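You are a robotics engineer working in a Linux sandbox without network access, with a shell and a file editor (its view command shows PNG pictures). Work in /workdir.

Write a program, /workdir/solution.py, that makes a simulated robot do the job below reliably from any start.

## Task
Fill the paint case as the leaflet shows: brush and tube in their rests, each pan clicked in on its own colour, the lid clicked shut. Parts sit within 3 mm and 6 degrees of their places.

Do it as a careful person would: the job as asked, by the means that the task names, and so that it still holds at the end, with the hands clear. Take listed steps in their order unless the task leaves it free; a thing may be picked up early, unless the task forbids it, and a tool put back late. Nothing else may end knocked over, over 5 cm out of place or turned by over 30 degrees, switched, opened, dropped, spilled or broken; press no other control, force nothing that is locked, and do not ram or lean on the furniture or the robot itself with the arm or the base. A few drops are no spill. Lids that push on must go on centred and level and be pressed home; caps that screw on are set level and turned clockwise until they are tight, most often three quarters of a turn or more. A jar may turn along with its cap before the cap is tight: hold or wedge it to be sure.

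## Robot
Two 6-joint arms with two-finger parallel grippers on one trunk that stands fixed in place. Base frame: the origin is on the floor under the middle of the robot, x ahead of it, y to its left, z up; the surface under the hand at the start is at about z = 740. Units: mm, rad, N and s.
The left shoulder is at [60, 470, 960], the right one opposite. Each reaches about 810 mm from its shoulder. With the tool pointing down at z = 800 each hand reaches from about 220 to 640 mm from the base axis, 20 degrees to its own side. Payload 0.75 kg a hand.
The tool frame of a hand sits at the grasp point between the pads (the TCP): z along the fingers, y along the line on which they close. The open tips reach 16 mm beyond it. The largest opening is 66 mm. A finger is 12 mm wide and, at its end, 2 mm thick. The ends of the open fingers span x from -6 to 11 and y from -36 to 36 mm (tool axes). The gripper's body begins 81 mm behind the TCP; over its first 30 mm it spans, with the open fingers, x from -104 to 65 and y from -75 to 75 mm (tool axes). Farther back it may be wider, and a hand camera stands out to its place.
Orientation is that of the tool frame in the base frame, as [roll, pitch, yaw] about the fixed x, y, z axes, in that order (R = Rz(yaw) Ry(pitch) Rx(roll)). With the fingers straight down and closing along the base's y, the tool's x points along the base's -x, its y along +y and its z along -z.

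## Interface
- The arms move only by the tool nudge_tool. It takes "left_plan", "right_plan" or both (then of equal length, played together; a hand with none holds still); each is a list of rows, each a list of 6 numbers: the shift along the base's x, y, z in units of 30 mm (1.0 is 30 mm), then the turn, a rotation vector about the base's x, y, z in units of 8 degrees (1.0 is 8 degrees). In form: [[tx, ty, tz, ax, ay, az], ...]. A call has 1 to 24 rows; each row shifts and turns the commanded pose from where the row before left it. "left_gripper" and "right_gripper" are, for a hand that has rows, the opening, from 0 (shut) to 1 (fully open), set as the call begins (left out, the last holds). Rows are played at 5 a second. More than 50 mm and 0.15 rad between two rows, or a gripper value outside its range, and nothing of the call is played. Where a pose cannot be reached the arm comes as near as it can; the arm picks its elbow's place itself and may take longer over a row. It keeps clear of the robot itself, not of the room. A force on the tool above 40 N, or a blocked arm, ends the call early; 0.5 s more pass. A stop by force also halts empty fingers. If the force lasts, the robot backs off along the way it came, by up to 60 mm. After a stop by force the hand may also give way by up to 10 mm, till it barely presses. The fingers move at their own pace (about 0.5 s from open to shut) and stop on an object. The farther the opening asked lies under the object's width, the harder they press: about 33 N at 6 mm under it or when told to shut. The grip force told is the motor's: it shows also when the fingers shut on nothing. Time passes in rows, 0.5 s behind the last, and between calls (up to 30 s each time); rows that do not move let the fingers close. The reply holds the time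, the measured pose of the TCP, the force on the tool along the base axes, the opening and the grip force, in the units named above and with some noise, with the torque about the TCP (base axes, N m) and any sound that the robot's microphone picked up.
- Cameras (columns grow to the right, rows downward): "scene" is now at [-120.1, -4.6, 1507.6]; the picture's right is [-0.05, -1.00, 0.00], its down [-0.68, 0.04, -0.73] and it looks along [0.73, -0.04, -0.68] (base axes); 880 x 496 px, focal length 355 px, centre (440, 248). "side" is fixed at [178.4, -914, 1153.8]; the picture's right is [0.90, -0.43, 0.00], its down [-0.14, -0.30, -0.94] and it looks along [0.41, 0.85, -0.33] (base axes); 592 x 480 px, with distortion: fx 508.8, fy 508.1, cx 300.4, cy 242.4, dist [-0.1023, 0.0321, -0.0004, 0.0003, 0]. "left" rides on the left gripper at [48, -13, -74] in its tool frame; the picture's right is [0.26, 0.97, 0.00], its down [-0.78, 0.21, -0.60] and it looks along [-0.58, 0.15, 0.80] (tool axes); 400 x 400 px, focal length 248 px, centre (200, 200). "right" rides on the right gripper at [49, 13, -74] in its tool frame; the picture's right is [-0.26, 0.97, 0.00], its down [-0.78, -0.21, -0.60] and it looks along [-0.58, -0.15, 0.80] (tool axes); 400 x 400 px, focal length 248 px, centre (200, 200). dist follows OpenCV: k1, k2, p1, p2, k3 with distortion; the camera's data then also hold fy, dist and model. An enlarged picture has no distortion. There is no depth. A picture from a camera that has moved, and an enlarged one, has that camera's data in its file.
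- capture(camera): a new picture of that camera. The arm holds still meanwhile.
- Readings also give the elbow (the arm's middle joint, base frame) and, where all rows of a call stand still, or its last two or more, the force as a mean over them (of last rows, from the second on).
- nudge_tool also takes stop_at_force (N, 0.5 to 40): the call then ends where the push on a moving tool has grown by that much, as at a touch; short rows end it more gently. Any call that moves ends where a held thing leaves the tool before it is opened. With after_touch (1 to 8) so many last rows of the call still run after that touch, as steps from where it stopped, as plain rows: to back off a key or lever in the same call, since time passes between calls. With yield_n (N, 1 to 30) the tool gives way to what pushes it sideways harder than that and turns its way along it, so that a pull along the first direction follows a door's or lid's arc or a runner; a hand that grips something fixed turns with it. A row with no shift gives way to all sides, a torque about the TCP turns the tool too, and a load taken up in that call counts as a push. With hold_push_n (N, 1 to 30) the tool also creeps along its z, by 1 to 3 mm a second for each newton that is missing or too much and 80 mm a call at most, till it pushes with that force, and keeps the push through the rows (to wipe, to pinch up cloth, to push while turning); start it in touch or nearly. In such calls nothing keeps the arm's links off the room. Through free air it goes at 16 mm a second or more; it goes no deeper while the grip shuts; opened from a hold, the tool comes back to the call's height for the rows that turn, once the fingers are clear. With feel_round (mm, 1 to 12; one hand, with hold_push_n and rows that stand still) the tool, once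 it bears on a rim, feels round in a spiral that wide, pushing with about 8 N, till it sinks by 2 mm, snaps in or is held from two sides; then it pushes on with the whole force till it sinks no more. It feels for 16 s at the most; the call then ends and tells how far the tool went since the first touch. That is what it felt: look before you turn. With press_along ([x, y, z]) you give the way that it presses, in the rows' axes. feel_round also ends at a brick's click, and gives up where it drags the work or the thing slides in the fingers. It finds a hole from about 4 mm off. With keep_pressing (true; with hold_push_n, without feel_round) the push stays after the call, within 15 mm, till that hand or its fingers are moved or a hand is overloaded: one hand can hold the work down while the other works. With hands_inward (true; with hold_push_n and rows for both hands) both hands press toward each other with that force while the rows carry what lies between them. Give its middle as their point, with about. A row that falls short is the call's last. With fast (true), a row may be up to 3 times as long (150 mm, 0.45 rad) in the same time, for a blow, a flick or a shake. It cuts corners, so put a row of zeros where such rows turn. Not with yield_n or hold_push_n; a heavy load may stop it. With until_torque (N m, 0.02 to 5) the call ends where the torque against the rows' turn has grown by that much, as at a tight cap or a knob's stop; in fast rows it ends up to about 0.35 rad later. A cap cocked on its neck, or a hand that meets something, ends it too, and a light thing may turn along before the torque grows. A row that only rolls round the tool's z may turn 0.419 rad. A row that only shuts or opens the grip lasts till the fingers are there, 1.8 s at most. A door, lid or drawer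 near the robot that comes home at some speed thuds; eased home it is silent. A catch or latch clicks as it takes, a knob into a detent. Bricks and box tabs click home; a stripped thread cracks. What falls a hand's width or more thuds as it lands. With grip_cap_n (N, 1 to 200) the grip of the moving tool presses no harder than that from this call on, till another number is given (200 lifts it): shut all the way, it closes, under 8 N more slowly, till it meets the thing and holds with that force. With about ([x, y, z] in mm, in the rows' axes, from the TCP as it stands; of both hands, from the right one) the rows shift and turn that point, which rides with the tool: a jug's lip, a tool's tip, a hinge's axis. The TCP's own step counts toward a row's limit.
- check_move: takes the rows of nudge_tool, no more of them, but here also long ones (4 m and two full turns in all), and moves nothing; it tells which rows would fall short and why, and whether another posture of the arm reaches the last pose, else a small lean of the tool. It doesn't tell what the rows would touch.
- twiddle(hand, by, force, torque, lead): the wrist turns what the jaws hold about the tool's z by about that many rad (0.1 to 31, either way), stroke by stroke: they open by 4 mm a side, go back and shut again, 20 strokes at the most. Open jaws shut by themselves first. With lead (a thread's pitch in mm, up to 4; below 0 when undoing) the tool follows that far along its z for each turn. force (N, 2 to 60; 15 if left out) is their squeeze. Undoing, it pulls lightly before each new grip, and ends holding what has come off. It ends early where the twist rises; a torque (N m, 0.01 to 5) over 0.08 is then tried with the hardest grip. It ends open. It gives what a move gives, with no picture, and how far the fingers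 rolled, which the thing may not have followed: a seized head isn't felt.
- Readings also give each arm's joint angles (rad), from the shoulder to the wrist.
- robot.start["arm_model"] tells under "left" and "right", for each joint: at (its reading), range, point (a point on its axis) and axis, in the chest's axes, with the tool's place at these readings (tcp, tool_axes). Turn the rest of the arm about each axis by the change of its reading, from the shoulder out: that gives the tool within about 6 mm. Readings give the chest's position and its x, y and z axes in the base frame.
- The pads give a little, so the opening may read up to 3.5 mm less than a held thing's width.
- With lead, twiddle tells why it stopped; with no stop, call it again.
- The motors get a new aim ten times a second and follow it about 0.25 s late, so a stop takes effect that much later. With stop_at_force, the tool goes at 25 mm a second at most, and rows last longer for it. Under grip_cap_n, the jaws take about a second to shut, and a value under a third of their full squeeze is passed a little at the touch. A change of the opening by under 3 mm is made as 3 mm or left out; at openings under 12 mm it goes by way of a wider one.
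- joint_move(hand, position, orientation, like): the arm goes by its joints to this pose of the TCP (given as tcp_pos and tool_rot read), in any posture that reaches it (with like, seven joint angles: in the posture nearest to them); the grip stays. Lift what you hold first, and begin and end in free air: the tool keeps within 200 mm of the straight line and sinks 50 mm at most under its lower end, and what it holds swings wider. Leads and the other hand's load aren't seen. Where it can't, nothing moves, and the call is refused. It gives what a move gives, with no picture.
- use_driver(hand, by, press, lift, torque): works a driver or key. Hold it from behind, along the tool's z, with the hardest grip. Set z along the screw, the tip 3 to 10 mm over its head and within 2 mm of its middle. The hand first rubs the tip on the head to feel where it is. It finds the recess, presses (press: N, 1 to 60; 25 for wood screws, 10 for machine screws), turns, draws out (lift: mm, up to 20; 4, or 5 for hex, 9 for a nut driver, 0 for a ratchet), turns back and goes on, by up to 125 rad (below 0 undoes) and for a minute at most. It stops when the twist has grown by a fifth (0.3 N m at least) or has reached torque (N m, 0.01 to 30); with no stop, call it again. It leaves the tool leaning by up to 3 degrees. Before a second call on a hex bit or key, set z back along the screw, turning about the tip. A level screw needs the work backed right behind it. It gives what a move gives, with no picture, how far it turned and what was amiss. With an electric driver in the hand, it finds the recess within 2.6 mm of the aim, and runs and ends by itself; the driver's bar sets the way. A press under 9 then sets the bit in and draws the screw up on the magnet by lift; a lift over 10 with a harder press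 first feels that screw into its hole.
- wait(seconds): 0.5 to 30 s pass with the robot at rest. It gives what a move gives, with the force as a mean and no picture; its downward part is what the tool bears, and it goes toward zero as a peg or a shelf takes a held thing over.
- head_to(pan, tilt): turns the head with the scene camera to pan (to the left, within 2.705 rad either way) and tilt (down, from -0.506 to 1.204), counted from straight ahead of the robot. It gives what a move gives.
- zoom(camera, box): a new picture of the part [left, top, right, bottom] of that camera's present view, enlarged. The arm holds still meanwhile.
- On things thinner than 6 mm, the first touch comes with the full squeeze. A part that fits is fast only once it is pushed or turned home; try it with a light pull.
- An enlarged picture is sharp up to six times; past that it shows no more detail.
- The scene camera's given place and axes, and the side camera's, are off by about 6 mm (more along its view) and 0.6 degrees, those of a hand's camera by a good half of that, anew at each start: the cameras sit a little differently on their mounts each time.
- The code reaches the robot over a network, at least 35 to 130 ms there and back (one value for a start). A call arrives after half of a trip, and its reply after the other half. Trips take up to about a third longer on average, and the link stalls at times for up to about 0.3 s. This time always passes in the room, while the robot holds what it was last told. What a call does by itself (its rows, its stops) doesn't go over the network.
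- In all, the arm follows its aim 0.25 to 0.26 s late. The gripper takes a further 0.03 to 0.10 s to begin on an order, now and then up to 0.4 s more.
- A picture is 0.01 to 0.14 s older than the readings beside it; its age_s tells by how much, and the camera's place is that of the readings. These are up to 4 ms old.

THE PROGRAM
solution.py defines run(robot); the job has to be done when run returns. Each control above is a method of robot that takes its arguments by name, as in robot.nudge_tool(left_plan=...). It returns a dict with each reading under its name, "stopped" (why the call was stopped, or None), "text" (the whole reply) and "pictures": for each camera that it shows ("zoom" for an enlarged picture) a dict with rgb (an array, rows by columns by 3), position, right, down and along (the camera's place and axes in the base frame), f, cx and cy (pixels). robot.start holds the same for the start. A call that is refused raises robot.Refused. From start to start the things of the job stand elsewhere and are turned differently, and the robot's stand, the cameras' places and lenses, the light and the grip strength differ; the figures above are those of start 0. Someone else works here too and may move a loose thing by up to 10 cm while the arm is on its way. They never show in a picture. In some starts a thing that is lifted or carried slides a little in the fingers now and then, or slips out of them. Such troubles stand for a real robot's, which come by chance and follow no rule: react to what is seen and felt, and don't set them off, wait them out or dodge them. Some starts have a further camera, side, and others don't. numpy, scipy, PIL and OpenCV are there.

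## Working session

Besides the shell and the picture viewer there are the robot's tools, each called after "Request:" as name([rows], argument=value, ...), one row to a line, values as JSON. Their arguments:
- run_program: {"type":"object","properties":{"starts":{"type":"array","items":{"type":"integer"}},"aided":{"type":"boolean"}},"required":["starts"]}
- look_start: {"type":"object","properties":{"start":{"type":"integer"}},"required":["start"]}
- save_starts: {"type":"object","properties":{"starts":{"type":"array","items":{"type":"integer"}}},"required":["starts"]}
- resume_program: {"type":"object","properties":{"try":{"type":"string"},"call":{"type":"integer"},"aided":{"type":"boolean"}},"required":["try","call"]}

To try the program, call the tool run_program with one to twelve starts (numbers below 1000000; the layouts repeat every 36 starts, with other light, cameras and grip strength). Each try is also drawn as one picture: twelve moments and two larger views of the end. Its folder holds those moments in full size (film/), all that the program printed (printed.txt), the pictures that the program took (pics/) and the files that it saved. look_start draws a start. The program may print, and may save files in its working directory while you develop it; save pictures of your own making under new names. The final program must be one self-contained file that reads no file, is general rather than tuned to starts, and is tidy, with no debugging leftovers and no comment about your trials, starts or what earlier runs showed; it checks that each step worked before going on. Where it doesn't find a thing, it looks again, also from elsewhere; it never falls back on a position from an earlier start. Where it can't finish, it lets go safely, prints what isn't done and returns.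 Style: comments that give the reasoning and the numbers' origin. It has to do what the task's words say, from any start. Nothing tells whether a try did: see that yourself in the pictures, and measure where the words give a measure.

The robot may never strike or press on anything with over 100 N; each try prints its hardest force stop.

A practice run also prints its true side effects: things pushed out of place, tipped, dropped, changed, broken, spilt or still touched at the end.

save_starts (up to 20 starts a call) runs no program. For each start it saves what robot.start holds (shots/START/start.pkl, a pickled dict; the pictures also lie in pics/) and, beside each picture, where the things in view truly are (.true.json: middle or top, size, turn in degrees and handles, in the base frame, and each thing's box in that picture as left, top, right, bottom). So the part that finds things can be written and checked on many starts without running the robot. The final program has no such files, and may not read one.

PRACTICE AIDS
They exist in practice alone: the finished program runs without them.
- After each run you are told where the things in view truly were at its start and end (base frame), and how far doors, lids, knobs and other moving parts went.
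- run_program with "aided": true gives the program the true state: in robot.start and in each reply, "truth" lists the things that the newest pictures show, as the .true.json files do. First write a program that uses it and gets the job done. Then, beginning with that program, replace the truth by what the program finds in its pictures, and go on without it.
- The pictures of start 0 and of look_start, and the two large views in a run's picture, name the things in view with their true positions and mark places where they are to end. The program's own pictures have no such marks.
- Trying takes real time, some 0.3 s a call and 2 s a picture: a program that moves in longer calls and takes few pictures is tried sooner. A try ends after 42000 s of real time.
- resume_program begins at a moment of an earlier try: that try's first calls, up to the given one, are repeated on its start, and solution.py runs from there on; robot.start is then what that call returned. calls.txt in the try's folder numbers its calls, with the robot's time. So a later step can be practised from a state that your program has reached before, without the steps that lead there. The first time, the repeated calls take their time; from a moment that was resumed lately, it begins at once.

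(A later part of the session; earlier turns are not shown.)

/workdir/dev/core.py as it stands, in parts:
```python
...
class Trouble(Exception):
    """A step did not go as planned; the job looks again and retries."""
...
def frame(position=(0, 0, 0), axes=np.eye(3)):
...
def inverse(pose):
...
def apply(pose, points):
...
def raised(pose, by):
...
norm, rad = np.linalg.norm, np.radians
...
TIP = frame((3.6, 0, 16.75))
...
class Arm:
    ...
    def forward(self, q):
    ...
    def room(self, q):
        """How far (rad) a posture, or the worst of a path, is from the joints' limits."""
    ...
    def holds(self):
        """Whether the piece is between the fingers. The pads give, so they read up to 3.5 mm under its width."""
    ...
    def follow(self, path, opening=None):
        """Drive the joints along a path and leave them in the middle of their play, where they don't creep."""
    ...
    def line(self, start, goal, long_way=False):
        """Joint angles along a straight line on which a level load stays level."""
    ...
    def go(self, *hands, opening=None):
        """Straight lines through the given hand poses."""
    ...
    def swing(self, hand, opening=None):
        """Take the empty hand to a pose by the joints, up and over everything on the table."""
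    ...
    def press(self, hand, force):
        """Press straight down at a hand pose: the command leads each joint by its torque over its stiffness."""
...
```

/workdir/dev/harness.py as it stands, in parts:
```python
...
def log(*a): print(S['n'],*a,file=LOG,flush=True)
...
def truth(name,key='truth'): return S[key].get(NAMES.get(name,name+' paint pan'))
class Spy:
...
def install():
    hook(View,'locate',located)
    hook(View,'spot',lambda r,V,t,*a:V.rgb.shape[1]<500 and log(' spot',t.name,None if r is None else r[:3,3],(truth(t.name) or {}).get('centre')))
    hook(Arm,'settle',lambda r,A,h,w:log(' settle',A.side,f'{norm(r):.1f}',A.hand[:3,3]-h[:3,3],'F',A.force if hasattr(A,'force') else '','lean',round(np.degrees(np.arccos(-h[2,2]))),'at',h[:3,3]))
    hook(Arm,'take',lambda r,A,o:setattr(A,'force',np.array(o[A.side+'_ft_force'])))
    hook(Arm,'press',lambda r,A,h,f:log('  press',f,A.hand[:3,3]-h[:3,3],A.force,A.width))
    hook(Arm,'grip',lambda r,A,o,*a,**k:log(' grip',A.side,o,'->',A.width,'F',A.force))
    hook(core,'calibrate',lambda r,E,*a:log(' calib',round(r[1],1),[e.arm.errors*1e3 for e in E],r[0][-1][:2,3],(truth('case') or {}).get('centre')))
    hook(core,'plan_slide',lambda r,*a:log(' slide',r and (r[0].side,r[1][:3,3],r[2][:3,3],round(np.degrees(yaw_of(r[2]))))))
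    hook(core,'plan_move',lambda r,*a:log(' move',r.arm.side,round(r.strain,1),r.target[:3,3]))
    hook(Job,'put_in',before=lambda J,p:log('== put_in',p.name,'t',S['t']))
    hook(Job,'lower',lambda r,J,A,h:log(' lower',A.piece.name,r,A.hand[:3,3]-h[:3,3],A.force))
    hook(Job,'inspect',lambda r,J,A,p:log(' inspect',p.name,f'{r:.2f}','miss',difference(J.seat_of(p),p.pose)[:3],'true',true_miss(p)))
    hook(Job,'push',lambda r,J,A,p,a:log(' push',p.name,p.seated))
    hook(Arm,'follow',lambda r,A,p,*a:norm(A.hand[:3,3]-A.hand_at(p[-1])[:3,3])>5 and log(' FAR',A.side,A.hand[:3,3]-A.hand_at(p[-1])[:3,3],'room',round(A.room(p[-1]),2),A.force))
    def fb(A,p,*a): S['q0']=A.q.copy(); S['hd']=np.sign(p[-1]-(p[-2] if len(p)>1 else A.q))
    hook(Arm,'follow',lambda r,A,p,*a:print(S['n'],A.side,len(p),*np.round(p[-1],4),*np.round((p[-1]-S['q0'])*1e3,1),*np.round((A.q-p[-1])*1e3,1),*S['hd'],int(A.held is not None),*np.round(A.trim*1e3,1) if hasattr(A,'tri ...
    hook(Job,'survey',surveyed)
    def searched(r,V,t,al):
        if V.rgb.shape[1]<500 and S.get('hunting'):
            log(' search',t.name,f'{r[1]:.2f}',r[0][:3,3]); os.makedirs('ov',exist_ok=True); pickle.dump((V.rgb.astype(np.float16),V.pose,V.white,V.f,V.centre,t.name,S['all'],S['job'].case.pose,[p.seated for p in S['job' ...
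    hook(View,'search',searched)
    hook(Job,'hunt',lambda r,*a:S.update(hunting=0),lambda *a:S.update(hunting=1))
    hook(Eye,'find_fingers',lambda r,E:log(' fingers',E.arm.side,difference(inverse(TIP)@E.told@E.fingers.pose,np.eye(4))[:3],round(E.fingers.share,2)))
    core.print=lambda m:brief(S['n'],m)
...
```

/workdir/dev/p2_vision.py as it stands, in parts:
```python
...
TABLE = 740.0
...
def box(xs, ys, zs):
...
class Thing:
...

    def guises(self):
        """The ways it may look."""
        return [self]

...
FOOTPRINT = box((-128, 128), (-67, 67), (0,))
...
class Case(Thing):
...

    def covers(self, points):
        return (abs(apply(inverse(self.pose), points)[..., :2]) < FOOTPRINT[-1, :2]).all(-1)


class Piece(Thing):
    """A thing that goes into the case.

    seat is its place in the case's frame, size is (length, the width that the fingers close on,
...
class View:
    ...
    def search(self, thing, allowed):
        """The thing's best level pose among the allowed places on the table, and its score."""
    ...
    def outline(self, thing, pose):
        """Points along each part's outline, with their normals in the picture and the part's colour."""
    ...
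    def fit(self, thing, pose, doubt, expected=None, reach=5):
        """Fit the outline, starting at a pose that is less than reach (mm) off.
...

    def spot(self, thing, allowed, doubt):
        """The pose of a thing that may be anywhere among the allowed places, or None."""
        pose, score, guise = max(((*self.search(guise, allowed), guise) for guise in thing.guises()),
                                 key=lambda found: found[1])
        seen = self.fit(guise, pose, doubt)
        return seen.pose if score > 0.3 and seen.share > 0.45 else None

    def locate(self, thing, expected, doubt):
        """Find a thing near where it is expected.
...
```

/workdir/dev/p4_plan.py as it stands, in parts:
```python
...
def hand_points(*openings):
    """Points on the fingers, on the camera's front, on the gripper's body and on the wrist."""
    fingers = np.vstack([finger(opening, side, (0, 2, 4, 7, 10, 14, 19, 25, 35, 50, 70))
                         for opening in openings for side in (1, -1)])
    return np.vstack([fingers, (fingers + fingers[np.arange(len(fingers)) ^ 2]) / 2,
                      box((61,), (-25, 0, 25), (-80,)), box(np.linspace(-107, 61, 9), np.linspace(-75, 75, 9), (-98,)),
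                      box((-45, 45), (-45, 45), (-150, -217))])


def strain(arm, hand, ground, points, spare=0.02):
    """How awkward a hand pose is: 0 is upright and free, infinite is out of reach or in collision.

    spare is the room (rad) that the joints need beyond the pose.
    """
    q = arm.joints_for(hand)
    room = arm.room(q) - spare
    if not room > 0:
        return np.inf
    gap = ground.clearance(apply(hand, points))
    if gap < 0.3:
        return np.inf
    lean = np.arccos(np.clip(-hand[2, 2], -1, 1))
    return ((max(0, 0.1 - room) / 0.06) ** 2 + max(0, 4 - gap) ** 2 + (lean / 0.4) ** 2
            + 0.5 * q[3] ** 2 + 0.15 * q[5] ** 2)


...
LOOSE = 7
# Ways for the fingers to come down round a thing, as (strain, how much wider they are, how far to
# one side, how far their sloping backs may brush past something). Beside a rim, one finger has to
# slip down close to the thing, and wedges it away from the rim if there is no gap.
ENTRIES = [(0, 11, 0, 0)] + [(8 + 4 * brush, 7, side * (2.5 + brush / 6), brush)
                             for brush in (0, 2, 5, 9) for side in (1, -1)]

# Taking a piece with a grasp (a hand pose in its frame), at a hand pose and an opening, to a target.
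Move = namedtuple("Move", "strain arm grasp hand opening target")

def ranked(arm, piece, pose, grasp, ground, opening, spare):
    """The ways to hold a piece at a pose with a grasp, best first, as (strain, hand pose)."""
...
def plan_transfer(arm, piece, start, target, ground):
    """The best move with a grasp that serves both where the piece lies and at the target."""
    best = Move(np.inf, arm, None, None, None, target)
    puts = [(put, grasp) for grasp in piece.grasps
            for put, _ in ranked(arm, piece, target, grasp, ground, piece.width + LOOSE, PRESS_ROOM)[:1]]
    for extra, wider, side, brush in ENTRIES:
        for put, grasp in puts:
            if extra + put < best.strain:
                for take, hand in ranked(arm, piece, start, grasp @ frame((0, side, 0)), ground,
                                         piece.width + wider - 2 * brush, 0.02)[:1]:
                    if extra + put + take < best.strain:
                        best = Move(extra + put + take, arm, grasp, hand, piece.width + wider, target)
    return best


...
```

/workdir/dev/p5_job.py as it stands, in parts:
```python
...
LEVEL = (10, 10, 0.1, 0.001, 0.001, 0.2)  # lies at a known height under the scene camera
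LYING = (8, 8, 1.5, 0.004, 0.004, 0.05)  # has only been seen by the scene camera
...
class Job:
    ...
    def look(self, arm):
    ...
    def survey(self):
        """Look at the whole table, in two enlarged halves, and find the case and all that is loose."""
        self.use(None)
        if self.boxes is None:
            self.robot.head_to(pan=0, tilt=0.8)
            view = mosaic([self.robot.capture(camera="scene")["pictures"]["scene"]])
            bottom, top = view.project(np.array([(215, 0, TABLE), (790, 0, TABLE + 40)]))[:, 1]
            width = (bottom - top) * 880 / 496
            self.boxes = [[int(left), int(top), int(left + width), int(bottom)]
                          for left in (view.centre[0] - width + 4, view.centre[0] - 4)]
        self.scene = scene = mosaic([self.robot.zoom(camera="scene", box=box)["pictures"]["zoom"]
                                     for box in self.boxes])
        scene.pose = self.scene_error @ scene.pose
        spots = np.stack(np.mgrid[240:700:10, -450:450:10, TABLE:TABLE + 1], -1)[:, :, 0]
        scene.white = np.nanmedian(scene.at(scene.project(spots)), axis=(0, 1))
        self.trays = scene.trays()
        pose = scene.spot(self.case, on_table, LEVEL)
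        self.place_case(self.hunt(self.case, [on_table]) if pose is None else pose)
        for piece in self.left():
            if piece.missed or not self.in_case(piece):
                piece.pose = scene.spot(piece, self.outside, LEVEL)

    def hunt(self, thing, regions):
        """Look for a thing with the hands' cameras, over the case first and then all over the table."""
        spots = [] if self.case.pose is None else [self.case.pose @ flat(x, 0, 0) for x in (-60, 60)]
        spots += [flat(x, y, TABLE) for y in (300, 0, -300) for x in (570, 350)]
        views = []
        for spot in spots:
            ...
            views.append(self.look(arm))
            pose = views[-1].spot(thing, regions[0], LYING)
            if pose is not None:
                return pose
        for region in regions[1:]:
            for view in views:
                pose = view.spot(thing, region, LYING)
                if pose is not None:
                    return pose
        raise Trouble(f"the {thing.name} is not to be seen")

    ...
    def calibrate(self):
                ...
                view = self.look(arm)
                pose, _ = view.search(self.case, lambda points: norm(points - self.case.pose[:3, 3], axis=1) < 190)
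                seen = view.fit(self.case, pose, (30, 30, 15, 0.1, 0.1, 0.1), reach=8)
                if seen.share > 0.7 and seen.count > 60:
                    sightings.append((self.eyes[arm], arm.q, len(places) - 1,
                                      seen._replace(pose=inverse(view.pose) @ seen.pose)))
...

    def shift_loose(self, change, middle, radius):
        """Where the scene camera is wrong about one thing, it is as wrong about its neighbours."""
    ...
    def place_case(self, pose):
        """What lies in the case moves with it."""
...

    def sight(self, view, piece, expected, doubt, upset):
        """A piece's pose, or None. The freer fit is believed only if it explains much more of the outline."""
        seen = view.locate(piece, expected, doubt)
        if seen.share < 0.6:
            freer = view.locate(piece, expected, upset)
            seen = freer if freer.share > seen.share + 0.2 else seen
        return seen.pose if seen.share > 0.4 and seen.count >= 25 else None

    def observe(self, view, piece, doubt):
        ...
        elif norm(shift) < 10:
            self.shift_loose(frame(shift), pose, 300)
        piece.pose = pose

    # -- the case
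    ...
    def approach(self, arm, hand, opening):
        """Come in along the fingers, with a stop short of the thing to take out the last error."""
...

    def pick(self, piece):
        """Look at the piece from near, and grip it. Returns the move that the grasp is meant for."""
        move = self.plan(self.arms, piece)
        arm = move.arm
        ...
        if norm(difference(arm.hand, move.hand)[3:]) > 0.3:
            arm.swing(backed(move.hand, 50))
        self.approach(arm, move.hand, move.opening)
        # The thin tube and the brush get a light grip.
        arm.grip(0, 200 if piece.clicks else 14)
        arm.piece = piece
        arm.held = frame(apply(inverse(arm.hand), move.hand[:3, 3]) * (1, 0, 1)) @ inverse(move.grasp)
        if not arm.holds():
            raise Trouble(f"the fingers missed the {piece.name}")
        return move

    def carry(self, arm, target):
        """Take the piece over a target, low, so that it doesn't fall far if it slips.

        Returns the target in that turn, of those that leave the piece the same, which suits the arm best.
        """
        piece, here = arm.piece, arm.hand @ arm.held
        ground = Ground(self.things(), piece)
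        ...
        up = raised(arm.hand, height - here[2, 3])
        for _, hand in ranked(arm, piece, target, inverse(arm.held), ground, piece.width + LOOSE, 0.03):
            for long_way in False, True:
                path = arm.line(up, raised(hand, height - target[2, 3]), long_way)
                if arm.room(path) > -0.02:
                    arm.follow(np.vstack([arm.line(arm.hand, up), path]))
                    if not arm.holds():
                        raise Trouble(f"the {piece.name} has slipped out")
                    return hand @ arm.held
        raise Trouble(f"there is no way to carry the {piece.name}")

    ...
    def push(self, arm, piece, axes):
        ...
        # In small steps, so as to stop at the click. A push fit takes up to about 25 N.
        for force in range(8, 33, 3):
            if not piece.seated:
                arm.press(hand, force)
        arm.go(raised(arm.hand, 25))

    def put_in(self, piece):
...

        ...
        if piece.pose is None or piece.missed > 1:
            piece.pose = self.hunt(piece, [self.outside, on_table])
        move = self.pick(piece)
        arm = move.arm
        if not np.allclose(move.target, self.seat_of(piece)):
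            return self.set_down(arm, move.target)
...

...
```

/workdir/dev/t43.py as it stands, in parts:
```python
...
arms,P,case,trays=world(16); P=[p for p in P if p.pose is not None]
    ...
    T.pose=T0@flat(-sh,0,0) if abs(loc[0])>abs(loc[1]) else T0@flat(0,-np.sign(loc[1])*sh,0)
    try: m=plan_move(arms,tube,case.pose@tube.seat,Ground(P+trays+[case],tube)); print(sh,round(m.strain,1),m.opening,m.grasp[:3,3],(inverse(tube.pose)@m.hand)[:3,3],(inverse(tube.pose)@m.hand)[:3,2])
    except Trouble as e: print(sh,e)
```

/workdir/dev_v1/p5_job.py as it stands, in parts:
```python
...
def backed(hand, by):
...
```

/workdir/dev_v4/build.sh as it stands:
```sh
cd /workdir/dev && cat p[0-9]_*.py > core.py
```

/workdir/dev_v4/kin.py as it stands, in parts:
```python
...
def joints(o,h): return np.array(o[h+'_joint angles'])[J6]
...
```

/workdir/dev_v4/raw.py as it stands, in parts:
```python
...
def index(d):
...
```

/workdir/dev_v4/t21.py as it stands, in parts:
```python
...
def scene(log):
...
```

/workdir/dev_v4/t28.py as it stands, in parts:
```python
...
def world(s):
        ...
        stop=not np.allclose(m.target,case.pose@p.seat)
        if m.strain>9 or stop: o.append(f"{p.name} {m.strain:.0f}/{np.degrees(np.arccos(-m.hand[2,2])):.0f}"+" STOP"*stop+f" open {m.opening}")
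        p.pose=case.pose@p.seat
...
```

```bash
cd /workdir; awk '$1>=258 && $1<=275' runs/025_start41/joints.txt | cut -d' ' -f1-3,10-27; cat > dev/t44.py <<'E'
import numpy as np,glob,sys
np.set_printoptions(precision=1,suppress=True,linewidth=200)
for f in sorted(glob.glob(f'/workdir/runs/{sys.argv[1]}_*/joints.txt')):
    R=[l.split() for l in open(f)]
    for side in 'left','right':
        A=np.array([[float(x) for x in r[2:28]] for r in R if r[1]==side and len(r)>=28])
        if len(A)<30: continue
        n,q,d,e,h=A[:,0],A[:,1:7],A[:,7:13],A[:,13:19],A[:,19:25]
        m=(abs(e).max(1)<25)&(n>1)
        up=np.array([np.median(e[m&(h[:,j]>0),j]) for j in range(6)]); dn=np.array([np.median(e[m&(h[:,j]<0),j]) for j in range(6)])
        s=(n==1)&(abs(d).max(1)>0)
        print(f.split('/')[-2][4:],side[0],'bias',(up+dn)/2,'over',(up-dn)/2,'sd',e[m].std(0),'settle sd',np.sqrt((e[s]**2).mean(0)),s.sum())
E
python dev/t44.py 025; grep -h -B1 "push .* True" runs/02[45]*/log.txt | grep press | awk '{print $3}' | sort -n | uniq -c
```

```text
260 left 24 557.1 114.4 -321.9 -80.4 226.0 579.4 -0.3 -1.3 -1.8 1.5 4.0 -1.9 1.0 1.0 -1.0 -1.0 1.0 1.0
262 left 4 -0.4 25.9 16.5 -0.3 -43.6 2.3 0.6 8.6 -14.6 1.4 9.7 1.8 -1.0 1.0 1.0 -1.0 -1.0 1.0
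263 left 1 -0.6 -8.6 14.6 -1.4 -9.7 -1.8 -0.5 7.1 -10.2 -0.5 -1.1 -3.2 -1.0 -1.0 1.0 -1.0 -1.0 -1.0
264 left 1 0.5 -7.1 10.2 0.5 1.1 3.2 -0.6 7.0 1.7 1.2 -6.1 -2.7 1.0 -1.0 1.0 1.0 1.0 1.0
265 left 1 0.6 -7.0 -1.7 -1.2 6.1 2.7 -0.1 8.4 -13.8 -1.2 7.0 3.6 1.0 -1.0 -1.0 -1.0 1.0 1.0
266 left 4 0.1 2.8 15.5 0.8 -19.9 -2.5 0.2 -3.9 -1.3 3.1 2.1 1.6 1.0 1.0 1.0 1.0 -1.0 -1.0
269 left 1 0.0 0.0 0.0 0.0 0.0 0.0 -0.4 2.1 -17.3 0.9 10.8 -0.9 0.0 0.0 0.0 0.0 0.0 0.0
271 left 6 5.8 -104.8 38.3 1.0 66.7 0.9 -0.8 -4.6 10.2 -0.1 -8.4 -0.4 1.0 -1.0 1.0 1.0 1.0 1.0
273 left 12 -7.6 92.6 -59.4 2.8 -27.8 -5.6 -1.8 -6.4 -1.6 1.7 4.5 0.5 0.0 1.0 1.0 -1.0 -1.0 1.0
274 left 1 1.8 6.4 1.6 -1.7 -4.5 -0.5 -1.2 -0.4 -3.5 0.1 0.7 -2.5 1.0 1.0 1.0 -1.0 -1.0 -1.0
275 left 4 1.2 12.5 6.8 -0.5 -16.0 3.7 -0.7 -0.4 -6.7 -0.2 5.3 1.0 1.0 1.0 1.0 -1.0 -1.0 1.0
start11 l bias [-0.1 -0.6  1.7 -0.1 -1.3  0.2] over [-0.3  0.3  1.7 -0.1  0.3 -0.1] sd [1.2 4.1 7.4 2.2 5.8 2.9] settle sd [1.2 3.6 4.8 2.  3.7 2.4] 49
start11 r bias [-0.7  1.4 -1.2  0.1  0.7 -0.4] over [-0.4 -1.1 -0.6  0.3  0.3 -0.2] sd [1.7 3.2 5.  3.7 4.4 4.5] settle sd [1.6 2.8 3.3 5.  3.9 5.5] 23
start12 l bias [ 0.   0.7  0.1 -0.3 -0.7 -0.5] over [-0.9 -0.4 -0.7  0.1 -0.4 -0.5] sd [1.9 3.  4.3 1.9 3.8 3. ] settle sd [1.9 2.1 4.8 1.8 3.9 3. ] 59
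start12 r bias [-0.1 -0.7  1.4  0.4 -1.5 -1.1] over [-0.9 -0.6 -1.   0.2 -1.5 -0.2] sd [1.6 3.2 5.8 2.  4.5 3.2] settle sd [2.1 2.8 4.6 3.1 3.9 3.8] 27
start15 l bias [ 0.5  2.1 -1.7 -1.   0.5  1.6] over [-0.4 -1.7  0.  -0.1 -0.4 -0.2] sd [1.5 4.2 8.2 2.  6.3 3.3] settle sd [ 1.5  4.4 10.1  2.2  6.5  2.8] 59
start15 r bias [ 0.1  1.3 -3.4  0.2  2.4 -0.7] over [-0.5  0.2  0.7  0.   0.8  0.4] sd [1.6 3.  5.6 1.7 4.2 2.5] settle sd [1.  3.7 6.  1.7 3.5 2.3] 14
start37 l bias [ 0.4 -0.4 -0.  -0.8  0.   0.7] over [-0.7 -0.8  0.3  0.2  0.1 -0.4] sd [1.5 3.6 5.3 2.6 4.8 3.2] settle sd [1.7 2.3 4.6 4.6 5.1 5.3] 63
start37 r bias [-0.2 -0.4 -0.3  0.6  0.6 -0.4] over [-0.8  0.9  0.1  0.2  0.3 -0.4] sd [1.3 3.2 5.2 3.7 4.  4.7] settle sd [1.2 2.8 5.  1.7 4.4 2.8] 37
start38 l bias [-0.1  0.2 -0.7 -0.1 -0.1  0.3] over [-0.6 -0.1 -0.1 -0.1 -0.4  0.3] sd [1.3 3.5 5.  3.7 4.2 4.7] settle sd [0.8 3.5 5.7 5.2 4.7 6.6] 59
start38 r bias [-0.1  1.3 -1.5  0.4  0.3  0. ] over [-0.7  0.  -0.3 -0.3  0.5  0.3] sd [1.2 2.8 3.8 2.6 3.5 2.8] settle sd [0.8 2.2 4.1 2.2 3.7 2.5] 45
start41 l bias [ 0.6 -0.6 -0.2 -0.2 -0.2  1.1] over [ 0.2  0.  -0.7  0.1  0.1 -0.1] sd [1.6 4.6 7.5 2.3 5.  3.1] settle sd [1.3 3.9 7.7 2.6 5.4 4.1] 55
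start41 r bias [ 0.2  0.2 -2.2  0.5  2.6  0.3] over [-0.2  0.4 -0.1 -0.5  0.8 -0.1] sd [1.6 4.3 7.2 1.7 5.3 2.9] settle sd [1.6 4.1 7.5 1.9 5.5 3.1] 31
start43 l bias [-0.   0.5  1.1 -0.3 -2.5  1.3] over [-0.2 -0.7  0.4  0.3 -0.2 -0.1] sd [1.6 3.8 6.5 2.  5.2 3.5] settle sd [1.4 4.  6.7 1.8 5.4 3.6] 55
start43 r bias [-0.3 -0.   0.1  0.4  0.2  0.2] over [ 0.1 -1.4  0.5  0.1  0.1 -0.4] sd [1.4 4.4 6.5 2.2 4.9 3.6] settle sd [1.4 3.7 7.7 2.2 6.3 3.8] 30
start45 l bias [-0.1  1.  -1.1  0.5  1.3  0. ] over [-0.1 -1.1  0.5  0.   0.4 -0.1] sd [1.1 3.9 6.4 1.6 4.6 2.5] settle sd [1.2 3.6 5.9 2.9 5.2 4.5] 27
start45 r bias [ 0.1  1.4 -2.   0.3  0.5  0.2] over [-0.6 -0.5  1.  -0.   0.2  0.2] sd [1.4 3.4 6.2 3.  4.8 3.5] settle sd [1.3 2.9 5.3 2.  4.8 3.7] 39
start49 l bias [ 0.3  3.5 -3.8 -1.2  1.4  0.3] over [-0.2 -1.   0.7  0.5  0.3 -0.3] sd [1.2 3.9 6.2 2.2 4.7 3.2] settle sd [1.1 4.6 8.3 2.2 5.  2.7] 57
start49 r bias [ 0.3 -1.3  0.   0.2  0.2  0.6] over [-0.7  0.2 -0.1  0.2 -0.8 -0.7] sd [1.3 3.2 4.8 2.7 4.5 3.8] settle sd [1.  3.  4.2 2.9 4.6 3.3] 22
start52 l bias [-0.1  0.5 -1.5  0.2  0.6  0.3] over [ 0.1 -1.4 -0.1  0.  -1.4 -0.1] sd [1.6 4.6 8.5 2.9 5.6 4.2] settle sd [1.8 6.7 7.9 1.2 5.3 3.3] 14
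      4 8
     39 11
     81 14
     81 17
     16 20
      1 23
```

```bash
cd /workdir/runs/025_start41/ov; python - <<'E'
import cv2,numpy as np
ims=[cv2.imread(f) for f in ['521_lid_KNOWN.jpg','521_lid_FALLEN.jpg']]
raw=cv2.resize(cv2.imread('521_lid.png'),None,fx=2,fy=2)
cv2.imwrite('/workdir/pics/a.png',np.hstack([i[100:450,150:650] for i in [raw]+ims]))
E
```

```text
(no output)
```

View /workdir/pics/a.png

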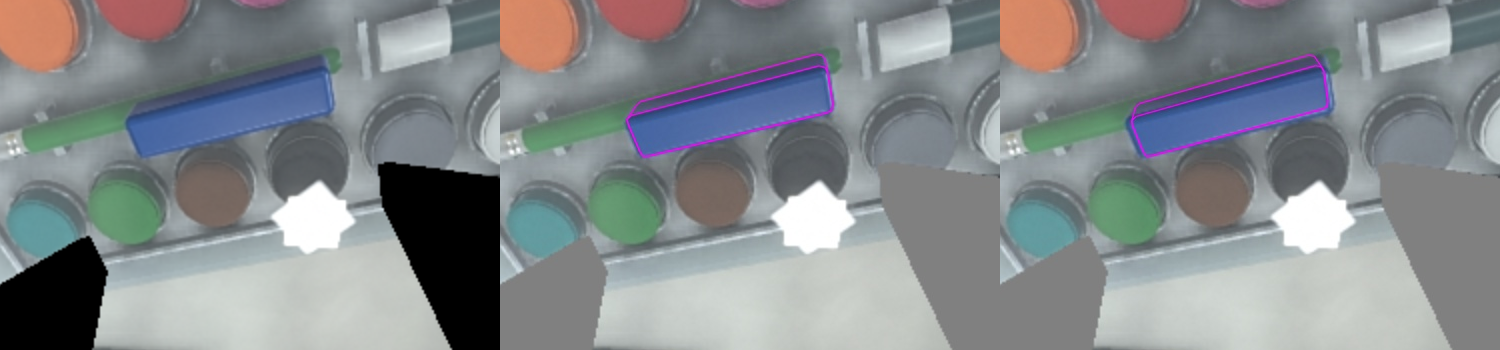

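```bash
cd /workdir/dev; cat > t45.py <<'E'
from t28 import *
arms=world(0)[0]; A0=arms[0]; print('crank',A0.crank,A0.lengths,A0.limits)
D=[]
for f in sorted(glob.glob(f'/workdir/runs/{sys.argv[1]}_*/joints.txt')):
    for r in [l.split() for l in open(f)]:
        if len(r)>=28: D.append([float(x) for x in r[2:28]])
A=np.array(D); n,q,d,e,h=A[:,0],A[:,1:7],A[:,7:13],A[:,13:19],A[:,19:25]
c=np.array([A0.forward(a+b*1e-3)@TIP-A0.forward(a)@TIP for a,b in zip(q,e)])[:,:3,3]
bend=q[:,2]-A0.crank; ok=abs(e).max(1)<40
for lo,hi in zip([.2,.3,.4,.5,.6,.7,.8,1,1.3],[.3,.4,.5,.6,.7,.8,1,1.3,3]):
    for name,k in ('long',n>1),('settle',(n==1)&(abs(d).max(1)>0)),('relax',(n==1)&(abs(d).max(1)==0)):
        m=ok&k&(bend>lo)&(bend<=hi)
        if m.sum()>3: print(lo,name,m.sum(),'q rms',np.sqrt((e[m]**2).mean(0)),'xyz rms',np.sqrt((c[m]**2).mean(0)))
E
python t45.py 025
```

```text
crank 0.19595944753963845 [305.8 300.  199.7] [[-3.1  3.1]
 [-1.8  1.2]
 [ 0.4  3.1]
 [-3.1  3.1]
 [ 0.2  2.2]
 [-3.1  3.1]]
0.2 long 5 q rms [ 1.4 11.1 14.5  0.8  7.7  1.8] xyz rms [0.8 0.9 5.5]
0.3 long 28 q rms [ 1.5  6.8 12.6  1.6  7.7  2. ] xyz rms [1.  0.9 2.6]
0.4 long 69 q rms [ 1.1  6.2 12.3  2.1  8.4  2.5] xyz rms [0.8 0.8 2.7]
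0.4 settle 26 q rms [1.1 3.7 8.4 2.6 6.  2.7] xyz rms [1.  0.6 2.1]
0.4 relax 4 q rms [0.6 4.1 7.4 1.8 4.  1.2] xyz rms [0.3 0.3 0.5]
0.5 long 248 q rms [1.4 5.1 9.2 2.1 6.2 2.9] xyz rms [0.9 0.9 2.2]
0.5 settle 149 q rms [1.4 3.9 7.8 1.9 5.6 2.8] xyz rms [1.  1.  2.3]
0.5 relax 25 q rms [0.5 2.7 7.7 1.6 5.8 1.9] xyz rms [0.6 0.7 1.6]
0.6 long 255 q rms [1.4 4.7 8.  2.2 5.7 3. ] xyz rms [0.8 0.8 1.8]
0.6 settle 144 q rms [1.2 3.9 8.2 1.8 5.9 2.8] xyz rms [0.9 0.9 1.8]
0.6 relax 24 q rms [0.4 2.3 5.6 0.9 5.8 1.2] xyz rms [0.4 0.7 1.4]
0.7 long 246 q rms [1.4 4.2 7.3 1.7 5.5 2.6] xyz rms [0.8 0.9 1.5]
0.7 settle 102 q rms [1.2 4.  7.2 1.5 5.8 2.8] xyz rms [0.8 0.9 1.7]
0.7 relax 21 q rms [0.6 2.2 4.2 1.8 4.5 2.2] xyz rms [0.2 0.4 0.4]
0.8 long 271 q rms [1.4 3.6 5.8 2.  4.7 2.7] xyz rms [0.9 0.8 1.3]
0.8 settle 93 q rms [1.3 3.6 5.1 1.7 4.1 2.9] xyz rms [0.9 0.9 1.4]
0.8 relax 21 q rms [0.5 0.8 3.9 1.2 3.4 1.6] xyz rms [0.5 0.6 1.2]
1 long 359 q rms [1.4 3.1 4.1 2.7 3.7 3.6] xyz rms [0.9 0.8 1.1]
1 settle 137 q rms [1.4 3.1 3.3 3.7 3.1 5.2] xyz rms [0.8 0.8 1.5]
1 relax 43 q rms [0.7 1.  1.7 2.2 1.9 2.7] xyz rms [0.4 0.3 0.4]
1.3 long 308 q rms [1.9 2.5 3.7 4.1 3.8 5.3] xyz rms [0.9 0.9 1. ]
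1.3 settle 114 q rms [1.8 2.2 3.4 5.  3.7 5.9] xyz rms [1.  1.1 0.9]
1.3 relax 21 q rms [1.1 0.8 1.5 2.4 2.2 3. ] xyz rms [0.4 0.4 0.4]
```

```bash
cd /workdir/dev; cat > t46.py <<'E'
import re,glob,sys,numpy as np
np.set_printoptions(precision=1,suppress=True,linewidth=200)
rows=[]
for f in sorted(glob.glob(f'/workdir/runs/{sys.argv[1]}_*/log.txt')):
    L=open(f).read().split('\n'); ins=None; pr=[]
    for l in L:
        w=l.split()
        if len(w)<3: continue
        if w[1]=='inspect':
            if ins and ins[0] not in('tube','brush'): rows.append((f.split('/')[-2],*ins,'nopush',None))
            ins=(w[2],float(w[3]),l[l.index('miss'):],int(w[0])); pr=[]
        if w[1]=='press': v=[float(x) for x in re.findall(r'-?\d+\.?\d*',l)]; pr.append((v[1],v[4],v[7]))
        if w[1]=='push' and ins: rows.append((f.split('/')[-2],*ins,w[3],pr)); ins=None
ok=[r for r in rows if r[5]=='True']
for kind in 'pan','lid':
    k=[r for r in ok if (r[1]=='lid')==(kind=='lid')]
    print(kind,len(k),'inspect pct',np.percentile([r[2]*10 for r in k],[50,90,97,100]),'h8',np.percentile([r[6][0][1] for r in k],[0,5,50,95,100]),'F before snap',np.percentile([r[6][-2][2] for r in k if len(r[6])>1],[0,50,95,100]))
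for r in rows:
    if r[5]!='True' or r[2]>.55: print(r[0],r[4],r[1],r[2],r[3],r[5],r[6] and [p[1] for p in r[6]])
E
python t46.py '02[45]'
```

```text
pan 207 inspect pct [1.4 3.5 4.8 7.9] h8 [-0.8 -0.2  0.8  1.7  2.8] F before snap [ 0.1  5.4 15.5 19.4]
lid 16 inspect pct [2.5 4.  4.5 4.9] h8 [-1.2 -0.9 -0.3  0.7  0.7] F before snap [15.4 17.9 20.5 21.2]
024_start10 387 grey 0.97 miss [ 1.  -2.7  4.1] true (array([0.3, 1.3, 2. ]), 0) nopush None
024_start12 497 lid 1.28 miss [3.8 0.2 1.7] true (array([ 3. , -0.3,  3. ]), 1) nopush None
024_start12 522 lid 2.78 miss [8.3 0.3 1.2] true (array([7.1, 0.4, 2. ]), 1) nopush None
024_start12 547 lid 2.44 miss [7.3 0.4 1.5] true (array([6.1, 0.5, 2. ]), 1) nopush None
024_start12 573 lid 2.09 miss [6.2 0.6 1.5] true (array([5.1, 0.6, 2. ]), 1) nopush None
024_start12 601 lid 1.23 miss [3.6 0.7 0.6] true (array([ 3. , -0.3,  3. ]), 1) nopush None
024_start12 629 lid 2.64 miss [ 6.7 -4.2  0.7] true (array([ 5.6, -4.5,  5. ]), 5) nopush None
024_start40 362 grey 0.72 miss [1.5 1.6 4. ] true (array([-0.8, -0.6,  2. ]), 0) True [0.3, -1.0, 1.3, 0.4]
024_start58 435 white 0.92 miss [ 2.3  1.6 -1.1] true (array([0.6, 0.8, 2. ]), 0) nopush None
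025_start12 381 grey 0.79 miss [ 1.9 -1.4  3.9] true (array([-0.5, -0.1,  2. ]), 0) True [0.8, -0.3, 0.6, 0.5]
025_start38 398 pink 1.06 miss [ 2.7 -1.7  1.4] true (array([ 1. , -1.1,  3. ]), 13) nopush None
025_start41 272 pink 0.84 miss [-0.6 -2.4  1.6] true (array([-0.6, -2. ,  3. ]), 14) nopush None
025_start43 391 grey 0.63 miss [1.7 0.9 2.6] true (array([0.1, 0.5, 2. ]), 0) True [1.4, 1.2, 0.1, 1.5, 1.2]
025_start43 444 black 0.59 miss [-0.7 -1.6  5.3] true (array([-0.5,  0.8,  2. ]), 0) True [0.2, 0.1, -0.4]
```

```bash
cd /workdir; python - <<'E'
def edit(p,*pairs):
    s=open(p).read()
    for a,b in pairs:
        assert s.count(a)==1,(p,a,s.count(a)); s=s.replace(a,b)
    open(p,'w').write(s)
open('dev/ed.py','w').write('''def edit(p,*pairs):
    p='/workdir/dev/'+p; s=open(p).read()
    for a,b in pairs:
        assert s.count(a)==1,(p,a,s.count(a)); s=s.replace(a,b)
    open(p,'w').write(s)
''')
edit('dev/p2_vision.py',
('''    def guises(self):
        """The ways it may look."""
''','''    def covers(self, points):
        """Which points lie over its floor, which is its first solid."""
        return (abs(apply(inverse(self.pose), points)[..., :2]) < self.solids[0][0][-1, :2]).all(-1)

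    def guises(self):
        """The ways it may look."""
'''),
('''
    def covers(self, points):
        return (abs(apply(inverse(self.pose), points)[..., :2]) < FOOTPRINT[-1, :2]).all(-1)
''',''),
('''    def spot(self, thing, allowed, doubt):
        """The pose of a thing that may be anywhere among the allowed places, or None."""
''','''    def spot(self, thing, allowed, doubt, reach=5):
        """A sighting of a thing that may be anywhere among the allowed places, or None."""
'''),
('''        seen = self.fit(guise, pose, doubt)
        return seen.pose if score > 0.3 and seen.share > 0.45 else None
''','''        seen = self.fit(guise, pose, doubt, reach=reach)
        return seen if score > 0.3 and seen.share > 0.45 else None
'''))
edit('dev/p4_plan.py',
('''    return np.vstack([fingers, (fingers + fingers[np.arange(len(fingers)) ^ 2]) / 2,
                      box(''','''    return np.vstack([*np.linspace(fingers, fingers[np.arange(len(fingers)) ^ 2], 4, endpoint=False)[:3],
                      box('''),
('''    return ((max(0, 0.1 - room) / 0.06) ** 2 + max(0, 4 - gap) ** 2 + (lean / 0.4) ** 2
            + 0.5 * q[3] ** 2 + 0.15 * q[5] ** 2)
''','''    # The straighter the elbow, the more it magnifies the scatter of the commands: twice at 0.5 rad.
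    straight = max(0, 0.9 - (q[2] - arm.crank))
    return ((max(0, 0.1 - room) / 0.06) ** 2 + max(0, 4 - gap) ** 2 + (lean / 0.4) ** 2
            + (straight / 0.35) ** 2 + 0.5 * q[3] ** 2 + 0.15 * q[5] ** 2)
'''),
('''# one side, how far their sloping backs may brush past something). Beside a rim, one finger has to
# slip down close to the thing, and wedges it away from the rim if there is no gap.
ENTRIES = [(0, 11, 0, 0)] + [(8 + 4 * brush, 7, side * (2.5 + brush / 6), brush)
                             for brush in (0, 2, 5, 9) for side in (1, -1)]
''','''# one side, how far their sloping backs may brush past something). Near a rim, one finger has to
# slip down 1 mm from the thing. If it lies nearer still, it has to be nudged aside first.
NUDGE = 10
ENTRIES = ([(0, 11, 0, 0), (20, 11, NUDGE, 0), (20, 11, -NUDGE, 0)]
           + [(8 + 4 * brush, 7, side, brush) for brush in (0, 2, 5) for side in (2.5, -2.5)])
'''),
('''# Taking a piece with a grasp (a hand pose in its frame), at a hand pose and an opening, to a target.
Move = namedtuple("Move", "strain arm grasp hand opening target")''',
'''# Taking a piece with a grasp (a hand pose in its frame), from a hand pose with an entry's opening and side,
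# to a target.
Move = namedtuple("Move", "strain arm grasp hand opening side target")'''),
('best = Move(np.inf, arm, None, None, None, target)','best = Move(np.inf, arm, None, None, None, None, target)'),
('arm, grasp, hand, piece.width + wider, target)','arm, grasp, hand, piece.width + wider, side, target)'))
edit('dev/p5_job.py',
('''        pose = scene.spot(self.case, on_table, LEVEL)
        self.place_case(self.hunt(self.case, [on_table]) if pose is None else pose)
''','''        self.place_case((scene.spot(self.case, on_table, LEVEL) or self.hunt(self.case, [on_table])).pose)
'''),
('''                piece.pose = scene.spot(piece, self.outside, LEVEL)
''','''                seen = scene.spot(piece, self.outside, LEVEL)
                piece.pose = seen and seen.pose
'''),
('''            pose = views[-1].spot(thing, regions[0], LYING)
            if pose is not None:
                return pose
        for region in regions[1:]:
            for view in views:
                pose = view.spot(thing, region, LYING)
                if pose is not None:
                    return pose
''','''            seen = views[-1].spot(thing, regions[0], LYING)
            if seen and seen.share > 0.75 and seen.count > 25:
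                return seen
        for region in regions:
            found = [seen for seen in (view.spot(thing, region, LYING) for view in views) if seen]
            if found:
                return max(found, key=lambda seen: seen.share * min(seen.count, 50))
'''),
('''                pose, _ = view.search(self.case, lambda points: norm(points - self.case.pose[:3, 3], axis=1) < 190)
                seen = view.fit(self.case, pose, (30, 30, 15, 0.1, 0.1, 0.1), reach=8)
                if seen.share > 0.7 and seen.count > 60:
''','''                seen = view.spot(self.case, lambda points: norm(points - self.case.pose[:3, 3], axis=1) < 190,
                                 (30, 30, 15, 0.1, 0.1, 0.1), reach=8)
                if seen and seen.share > 0.6 and seen.count > 60:
'''),
('''    def sight(self, view, piece, expected, doubt, upset):
        """A piece's pose, or None. The freer fit is believed only if it explains much more of the outline."""
        seen = view.locate(piece, expected, doubt)
        if seen.share < 0.6:
            freer = view.locate(piece, expected, upset)
            seen = freer if freer.share > seen.share + 0.2 else seen
''','''    def sunk(self, piece, pose):
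        """How far a pose would put a piece into the floor under it."""
        floors = [thing.pose[2, 3] for thing in self.trays + [self.case] if thing.covers(pose[:3, 3])]
        return max(0, max(floors + [TABLE]) + piece.depth - pose[2, 3])

    def sight(self, view, piece, expected, doubt, upset):
        """A piece's pose, or None. The freer fit is believed only if it explains much more of the outline."""
        seen = view.locate(piece, expected, doubt)
        if seen.share < 0.6:
            freer = view.locate(piece, expected, upset)
            if freer.share > seen.share + 0.2 and self.sunk(piece, freer.pose) < 3:
                seen = freer
'''),
('''            self.shift_loose(frame(shift), pose, 300)
        piece.pose = pose
''','''            self.shift_loose(frame(shift), pose, 300)
        piece.pose = raised(pose, self.sunk(piece, pose))
'''),
('''    def pick(self, piece):
        """Look at the piece from near, and grip it. Returns the move that the grasp is meant for."""
''','''    def reach_for(self, piece):
        """Bring a hand over the piece and look at it from near. Returns the move that suits it."""
'''),
('''            arm.swing(backed(move.hand, 50))
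        self.approach(arm, move.hand, move.opening)
''','''            arm.swing(backed(move.hand, 50))
        return move

    def nudge(self, piece, move):
        """Sweep the shut fingertips over the rim, so that they take the piece along by its top."""
        arm, way = move.arm, np.sign(move.side) * move.hand[:3, 1] * (1, 1, 0)
        top = raised(piece.pose, piece.body[:, 2].max() - 2.5)[:3, 3]
        start, end = (frame(top + (far - piece.width / 2) * way, move.hand[:3, :3]) for far in (-5, NUDGE + 1))
        self.approach(arm, start, 0)
        arm.go(end, raised(end, 30))
        piece.pose = frame(NUDGE * way) @ piece.pose

    def pick(self, piece, move):
        arm = move.arm
        self.approach(arm, move.hand, move.opening)
'''),
('''            raise Trouble(f"the fingers missed the {piece.name}")
        return move
''','''            raise Trouble(f"the fingers missed the {piece.name}")
'''),
('''        for _, hand in ranked(arm, piece, target, inverse(arm.held), ground, piece.width + LOOSE, 0.03):
            for long_way in False, True:
                path = arm.line(up, raised(hand, height - target[2, 3]), long_way)
                if arm.room(path) > -0.02:
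                    arm.follow(np.vstack([arm.line(arm.hand, up), path]))
                    if not arm.holds():
                        raise Trouble(f"the {piece.name} has slipped out")
                    return hand @ arm.held
''','''        # With the grasp as it came out, the fingers may have to brush something on their way down.
        for lift in 0, 12:
            for _, hand in ranked(arm, piece, raised(target, lift), inverse(arm.held), ground,
                                  piece.width + LOOSE, 0.03):
                for long_way in False, True:
                    path = arm.line(up, raised(hand, height - lift - target[2, 3]), long_way)
                    if arm.room(path) > -0.02:
                        arm.follow(np.vstack([arm.line(arm.hand, up), path]))
                        if not arm.holds():
                            raise Trouble(f"the {piece.name} has slipped out")
                        return raised(hand @ arm.held, -lift)
'''),
('''        for force in range(8, 33, 3):
            if not piece.seated:
                arm.press(hand, force)
''','''        for force in range(8, 33, 3):
            on_rim = force > 23 and arm.hand[2, 3] > hand[2, 3] + 3
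            if not piece.seated and not on_rim:
                arm.press(hand, force)
'''),
('''            piece.pose = self.hunt(piece, [self.outside, on_table])
        move = self.pick(piece)
        arm = move.arm
''','''            piece.pose = self.hunt(piece, [self.outside, on_table]).pose
        move = self.reach_for(piece)
        arm = move.arm
        if abs(move.side) == NUDGE:
            return self.nudge(piece, move)
        self.pick(piece, move)
'''))
edit('dev/harness.py',
("lambda r,V,t,*a:V.rgb.shape[1]<500 and log(' spot',t.name,None if r is None else r[:3,3],(truth(t.name) or {}).get('centre'))",
 "lambda r,V,t,*a,**k:V.rgb.shape[1]<500 and log(' spot',t.name,f\"score {S.get('score',0):.2f}\",r and (r.pose[:3,3],round(r.share,2),int(r.count)),(truth(t.name) or {}).get('centre'))"),
("    def searched(r,V,t,al):\n","    def searched(r,V,t,al):\n        S['score']=r[1]\n"),
("log(' move',r.arm.side,round(r.strain,1),r.target[:3,3])","log(' move',r.arm.side,round(r.strain,1),r.side,r.target[:3,3])"))
E
sh dev/build.sh; cd dev; sed -i 's/m.opening,m.grasp/m.opening,m.side,m.grasp/' t43.py; python t43.py; sed -i 's/f" open {m.opening}"/f" side {m.side}"/' t28.py; timeout 550 python t28.py $(seq 0 35) | cut -c1-200
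```

```text
[  87.  -125.5    7. ] -1.0
-2 26.6 25 -10 [ 0.7 -0.  -4.2] [ 0.7 10.  -4.2] [ 0.2 -0.  -1. ]
0 26.8 25 -10 [ 1.   0.  -3.8] [  1.  -10.   -3.8] [ 0.3  0.  -1. ]
1 26.8 25 -10 [ 1.   0.  -3.8] [  1.  -10.   -3.8] [ 0.3  0.  -1. ]
2 26.8 25 -10 [ 1.   0.  -3.8] [  1.  -10.   -3.8] [ 0.3  0.  -1. ]
3 26.8 25 -10 [ 1.   0.  -3.8] [  1.  -10.   -3.8] [ 0.3  0.  -1. ]
4 31.5 25 -10 [ 1.   0.  -3.8] [  1.  -10.3  -2.9] [ 0.3 -0.1 -1. ]
5 31.5 25 -10 [ 1.   0.  -3.8] [  1.  -10.3  -2.9] [ 0.3 -0.1 -1. ]
6 18.5 21 -2.5 [ 1.   0.  -3.8] [ 1.  -2.8 -3.5] [ 0.3 -0.1 -1. ]
0 237 r44/20>(364,6,-130,d-80)=4.4  0.2s 3.1s brush 11/21 side 0
1 135 l-4/15>(352,6,76,d90)=3.5  0.2s 3.4s grey 11/40 side 0
2 220 r-4/0>(376,-54,-4,d-40)=32.1  0.4s 3.6s tube 14/30 side 0 white 9/40 side 0
3 144 r44/0>(388,-6,167,d10)=9.6  0.2s 3.9s
4 70 r44/8>(388,18,-179,d0)=5.1  0.2s 11.0s tube 25/8 side 10
5 108 r44/15>(388,6,-144,d-60)=2.8  0.2s 3.6s
6 360 r44/15>(376,-54,7,d90)=27.6 r44/0>(376,-18,-3,d-10)=17.1  0.5s 3.7s tube 17/29 side 0
7 46 l44/0>(388,6,-143,d30)=2.8  0.2s 3.4s
8 151 l-73/8>(364,6,66,d90)=4.7  0.2s 3.8s tube 13/8 side 2.5
9 226 r44/20>(376,6,5,d50)=11.3  0.2s 3.9s tube 15/20 side 2.5
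10 156 r44/25>(388,6,-145,d20)=2.7  0.2s 3.6s
11 170 r-73/15>(376,-6,15,d20)=9.9  0.2s 3.8s tube 15/8 side 0
12 251 r-4/8>(340,18,-74,d-80)=8.4 r44/0>(328,30,-84,d-10)=6.0  0.3s 3.9s
13 242 l-4/35>(340,18,88,d60)=2.1  0.2s 4.1s tube 12/18 side 0 grey 9/35 side 0
14 277 r44/20>(376,-6,18,d90)=9.3  0.2s 4.0s
15 71 r44/8>(388,6,-157,d10)=3.2  0.2s 3.7s
16 115 l-73/20>(376,-6,40,d30)=5.9 l44/8>(340,6,80,d40)=3.0  0.3s 11.4s tube 27/15 side -10
17 148 r-73/20>(340,6,93,d-10)=2.5  0.2s 4.1s
18 257 r44/25>(328,-30,-102,d-20)=16.3 r44/0>(340,-30,-102,d0)=13.7  0.4s 4.1s tube 11/25 side 0
19 127 r44/15>(340,-18,-102,d-10)=10.2  0.3s 4.0s
20 241 r-73/0>(376,-30,-2,d-30)=20.6 r44/8>(328,-6,-72,d-70)=18.2 r44/0>(316,30,-82,d-10)=14.7  0.6s 8.1s tube 21/20 STOP side 0
21 120 r44/20>(388,-6,-144,d-90)=4.0  0.2s 3.7s
22 162 r44/0>(340,-66,-107,d-30)=29.7 r44/0>(328,-54,-107,d0)=26.2  0.6s 3.7s tube 16/29 side 0
23 254 r44/15>(388,18,-178,d20)=5.0  0.2s 3.6s tube 12/25 side 0
24 133 l44/25>(340,18,94,d10)=2.0  0.2s 3.9s
25 214 r-73/8>(340,-18,87,d60)=6.1  0.2s 3.9s
26 116 r-4/8>(328,18,-81,d-80)=8.2  0.2s 3.9s tube 16/0 side 0
27 231 r-4/25>(376,6,9,d30)=10.5 l44/8>(328,30,-81,d-90)=7.3  0.3s 3.9s
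28 225 r-73/15>(340,30,85,d60)=3.3  0.2s 10.4s tube 24/33 side 2.5 brush 10/18 side 0
29 84 l44/8>(340,18,89,d-60)=2.1  0.2s 3.9s
30 191 r-4/30>(352,-6,69,d90)=5.0 l44/0>(340,6,89,d20)=2.4  0.3s 11.3s tube 26/15 side 10
31 154 r-4/15>(376,-30,0,d0)=19.9 r44/8>(328,6,-80,d-80)=10.5  0.4s 3.9s
32 68 l44/0>(340,18,92,d-20)=2.1  0.2s 3.9s
33 298 r44/0>(364,18,125,d-90)=6.4 l44/0>(340,18,95,d-30)=2.0  0.3s 9.9s tube 44/45 side -10 brush 17/30 side -2.5
34 116 l44/20>(388,6,-146,d30)=2.7  0.2s 3.4s
35 160 r-73/8>(340,-18,85,d20)=6.1  0.2s 4.0s
```

```bash
cd /workdir; python -c "
import sys; sys.path.insert(0,'dev'); import core; print('ok')"; cat solution.py
```

```text
ok
import sys; sys.path.insert(0,'/workdir/dev')
from harness import *
def run(robot): main(robot)
```

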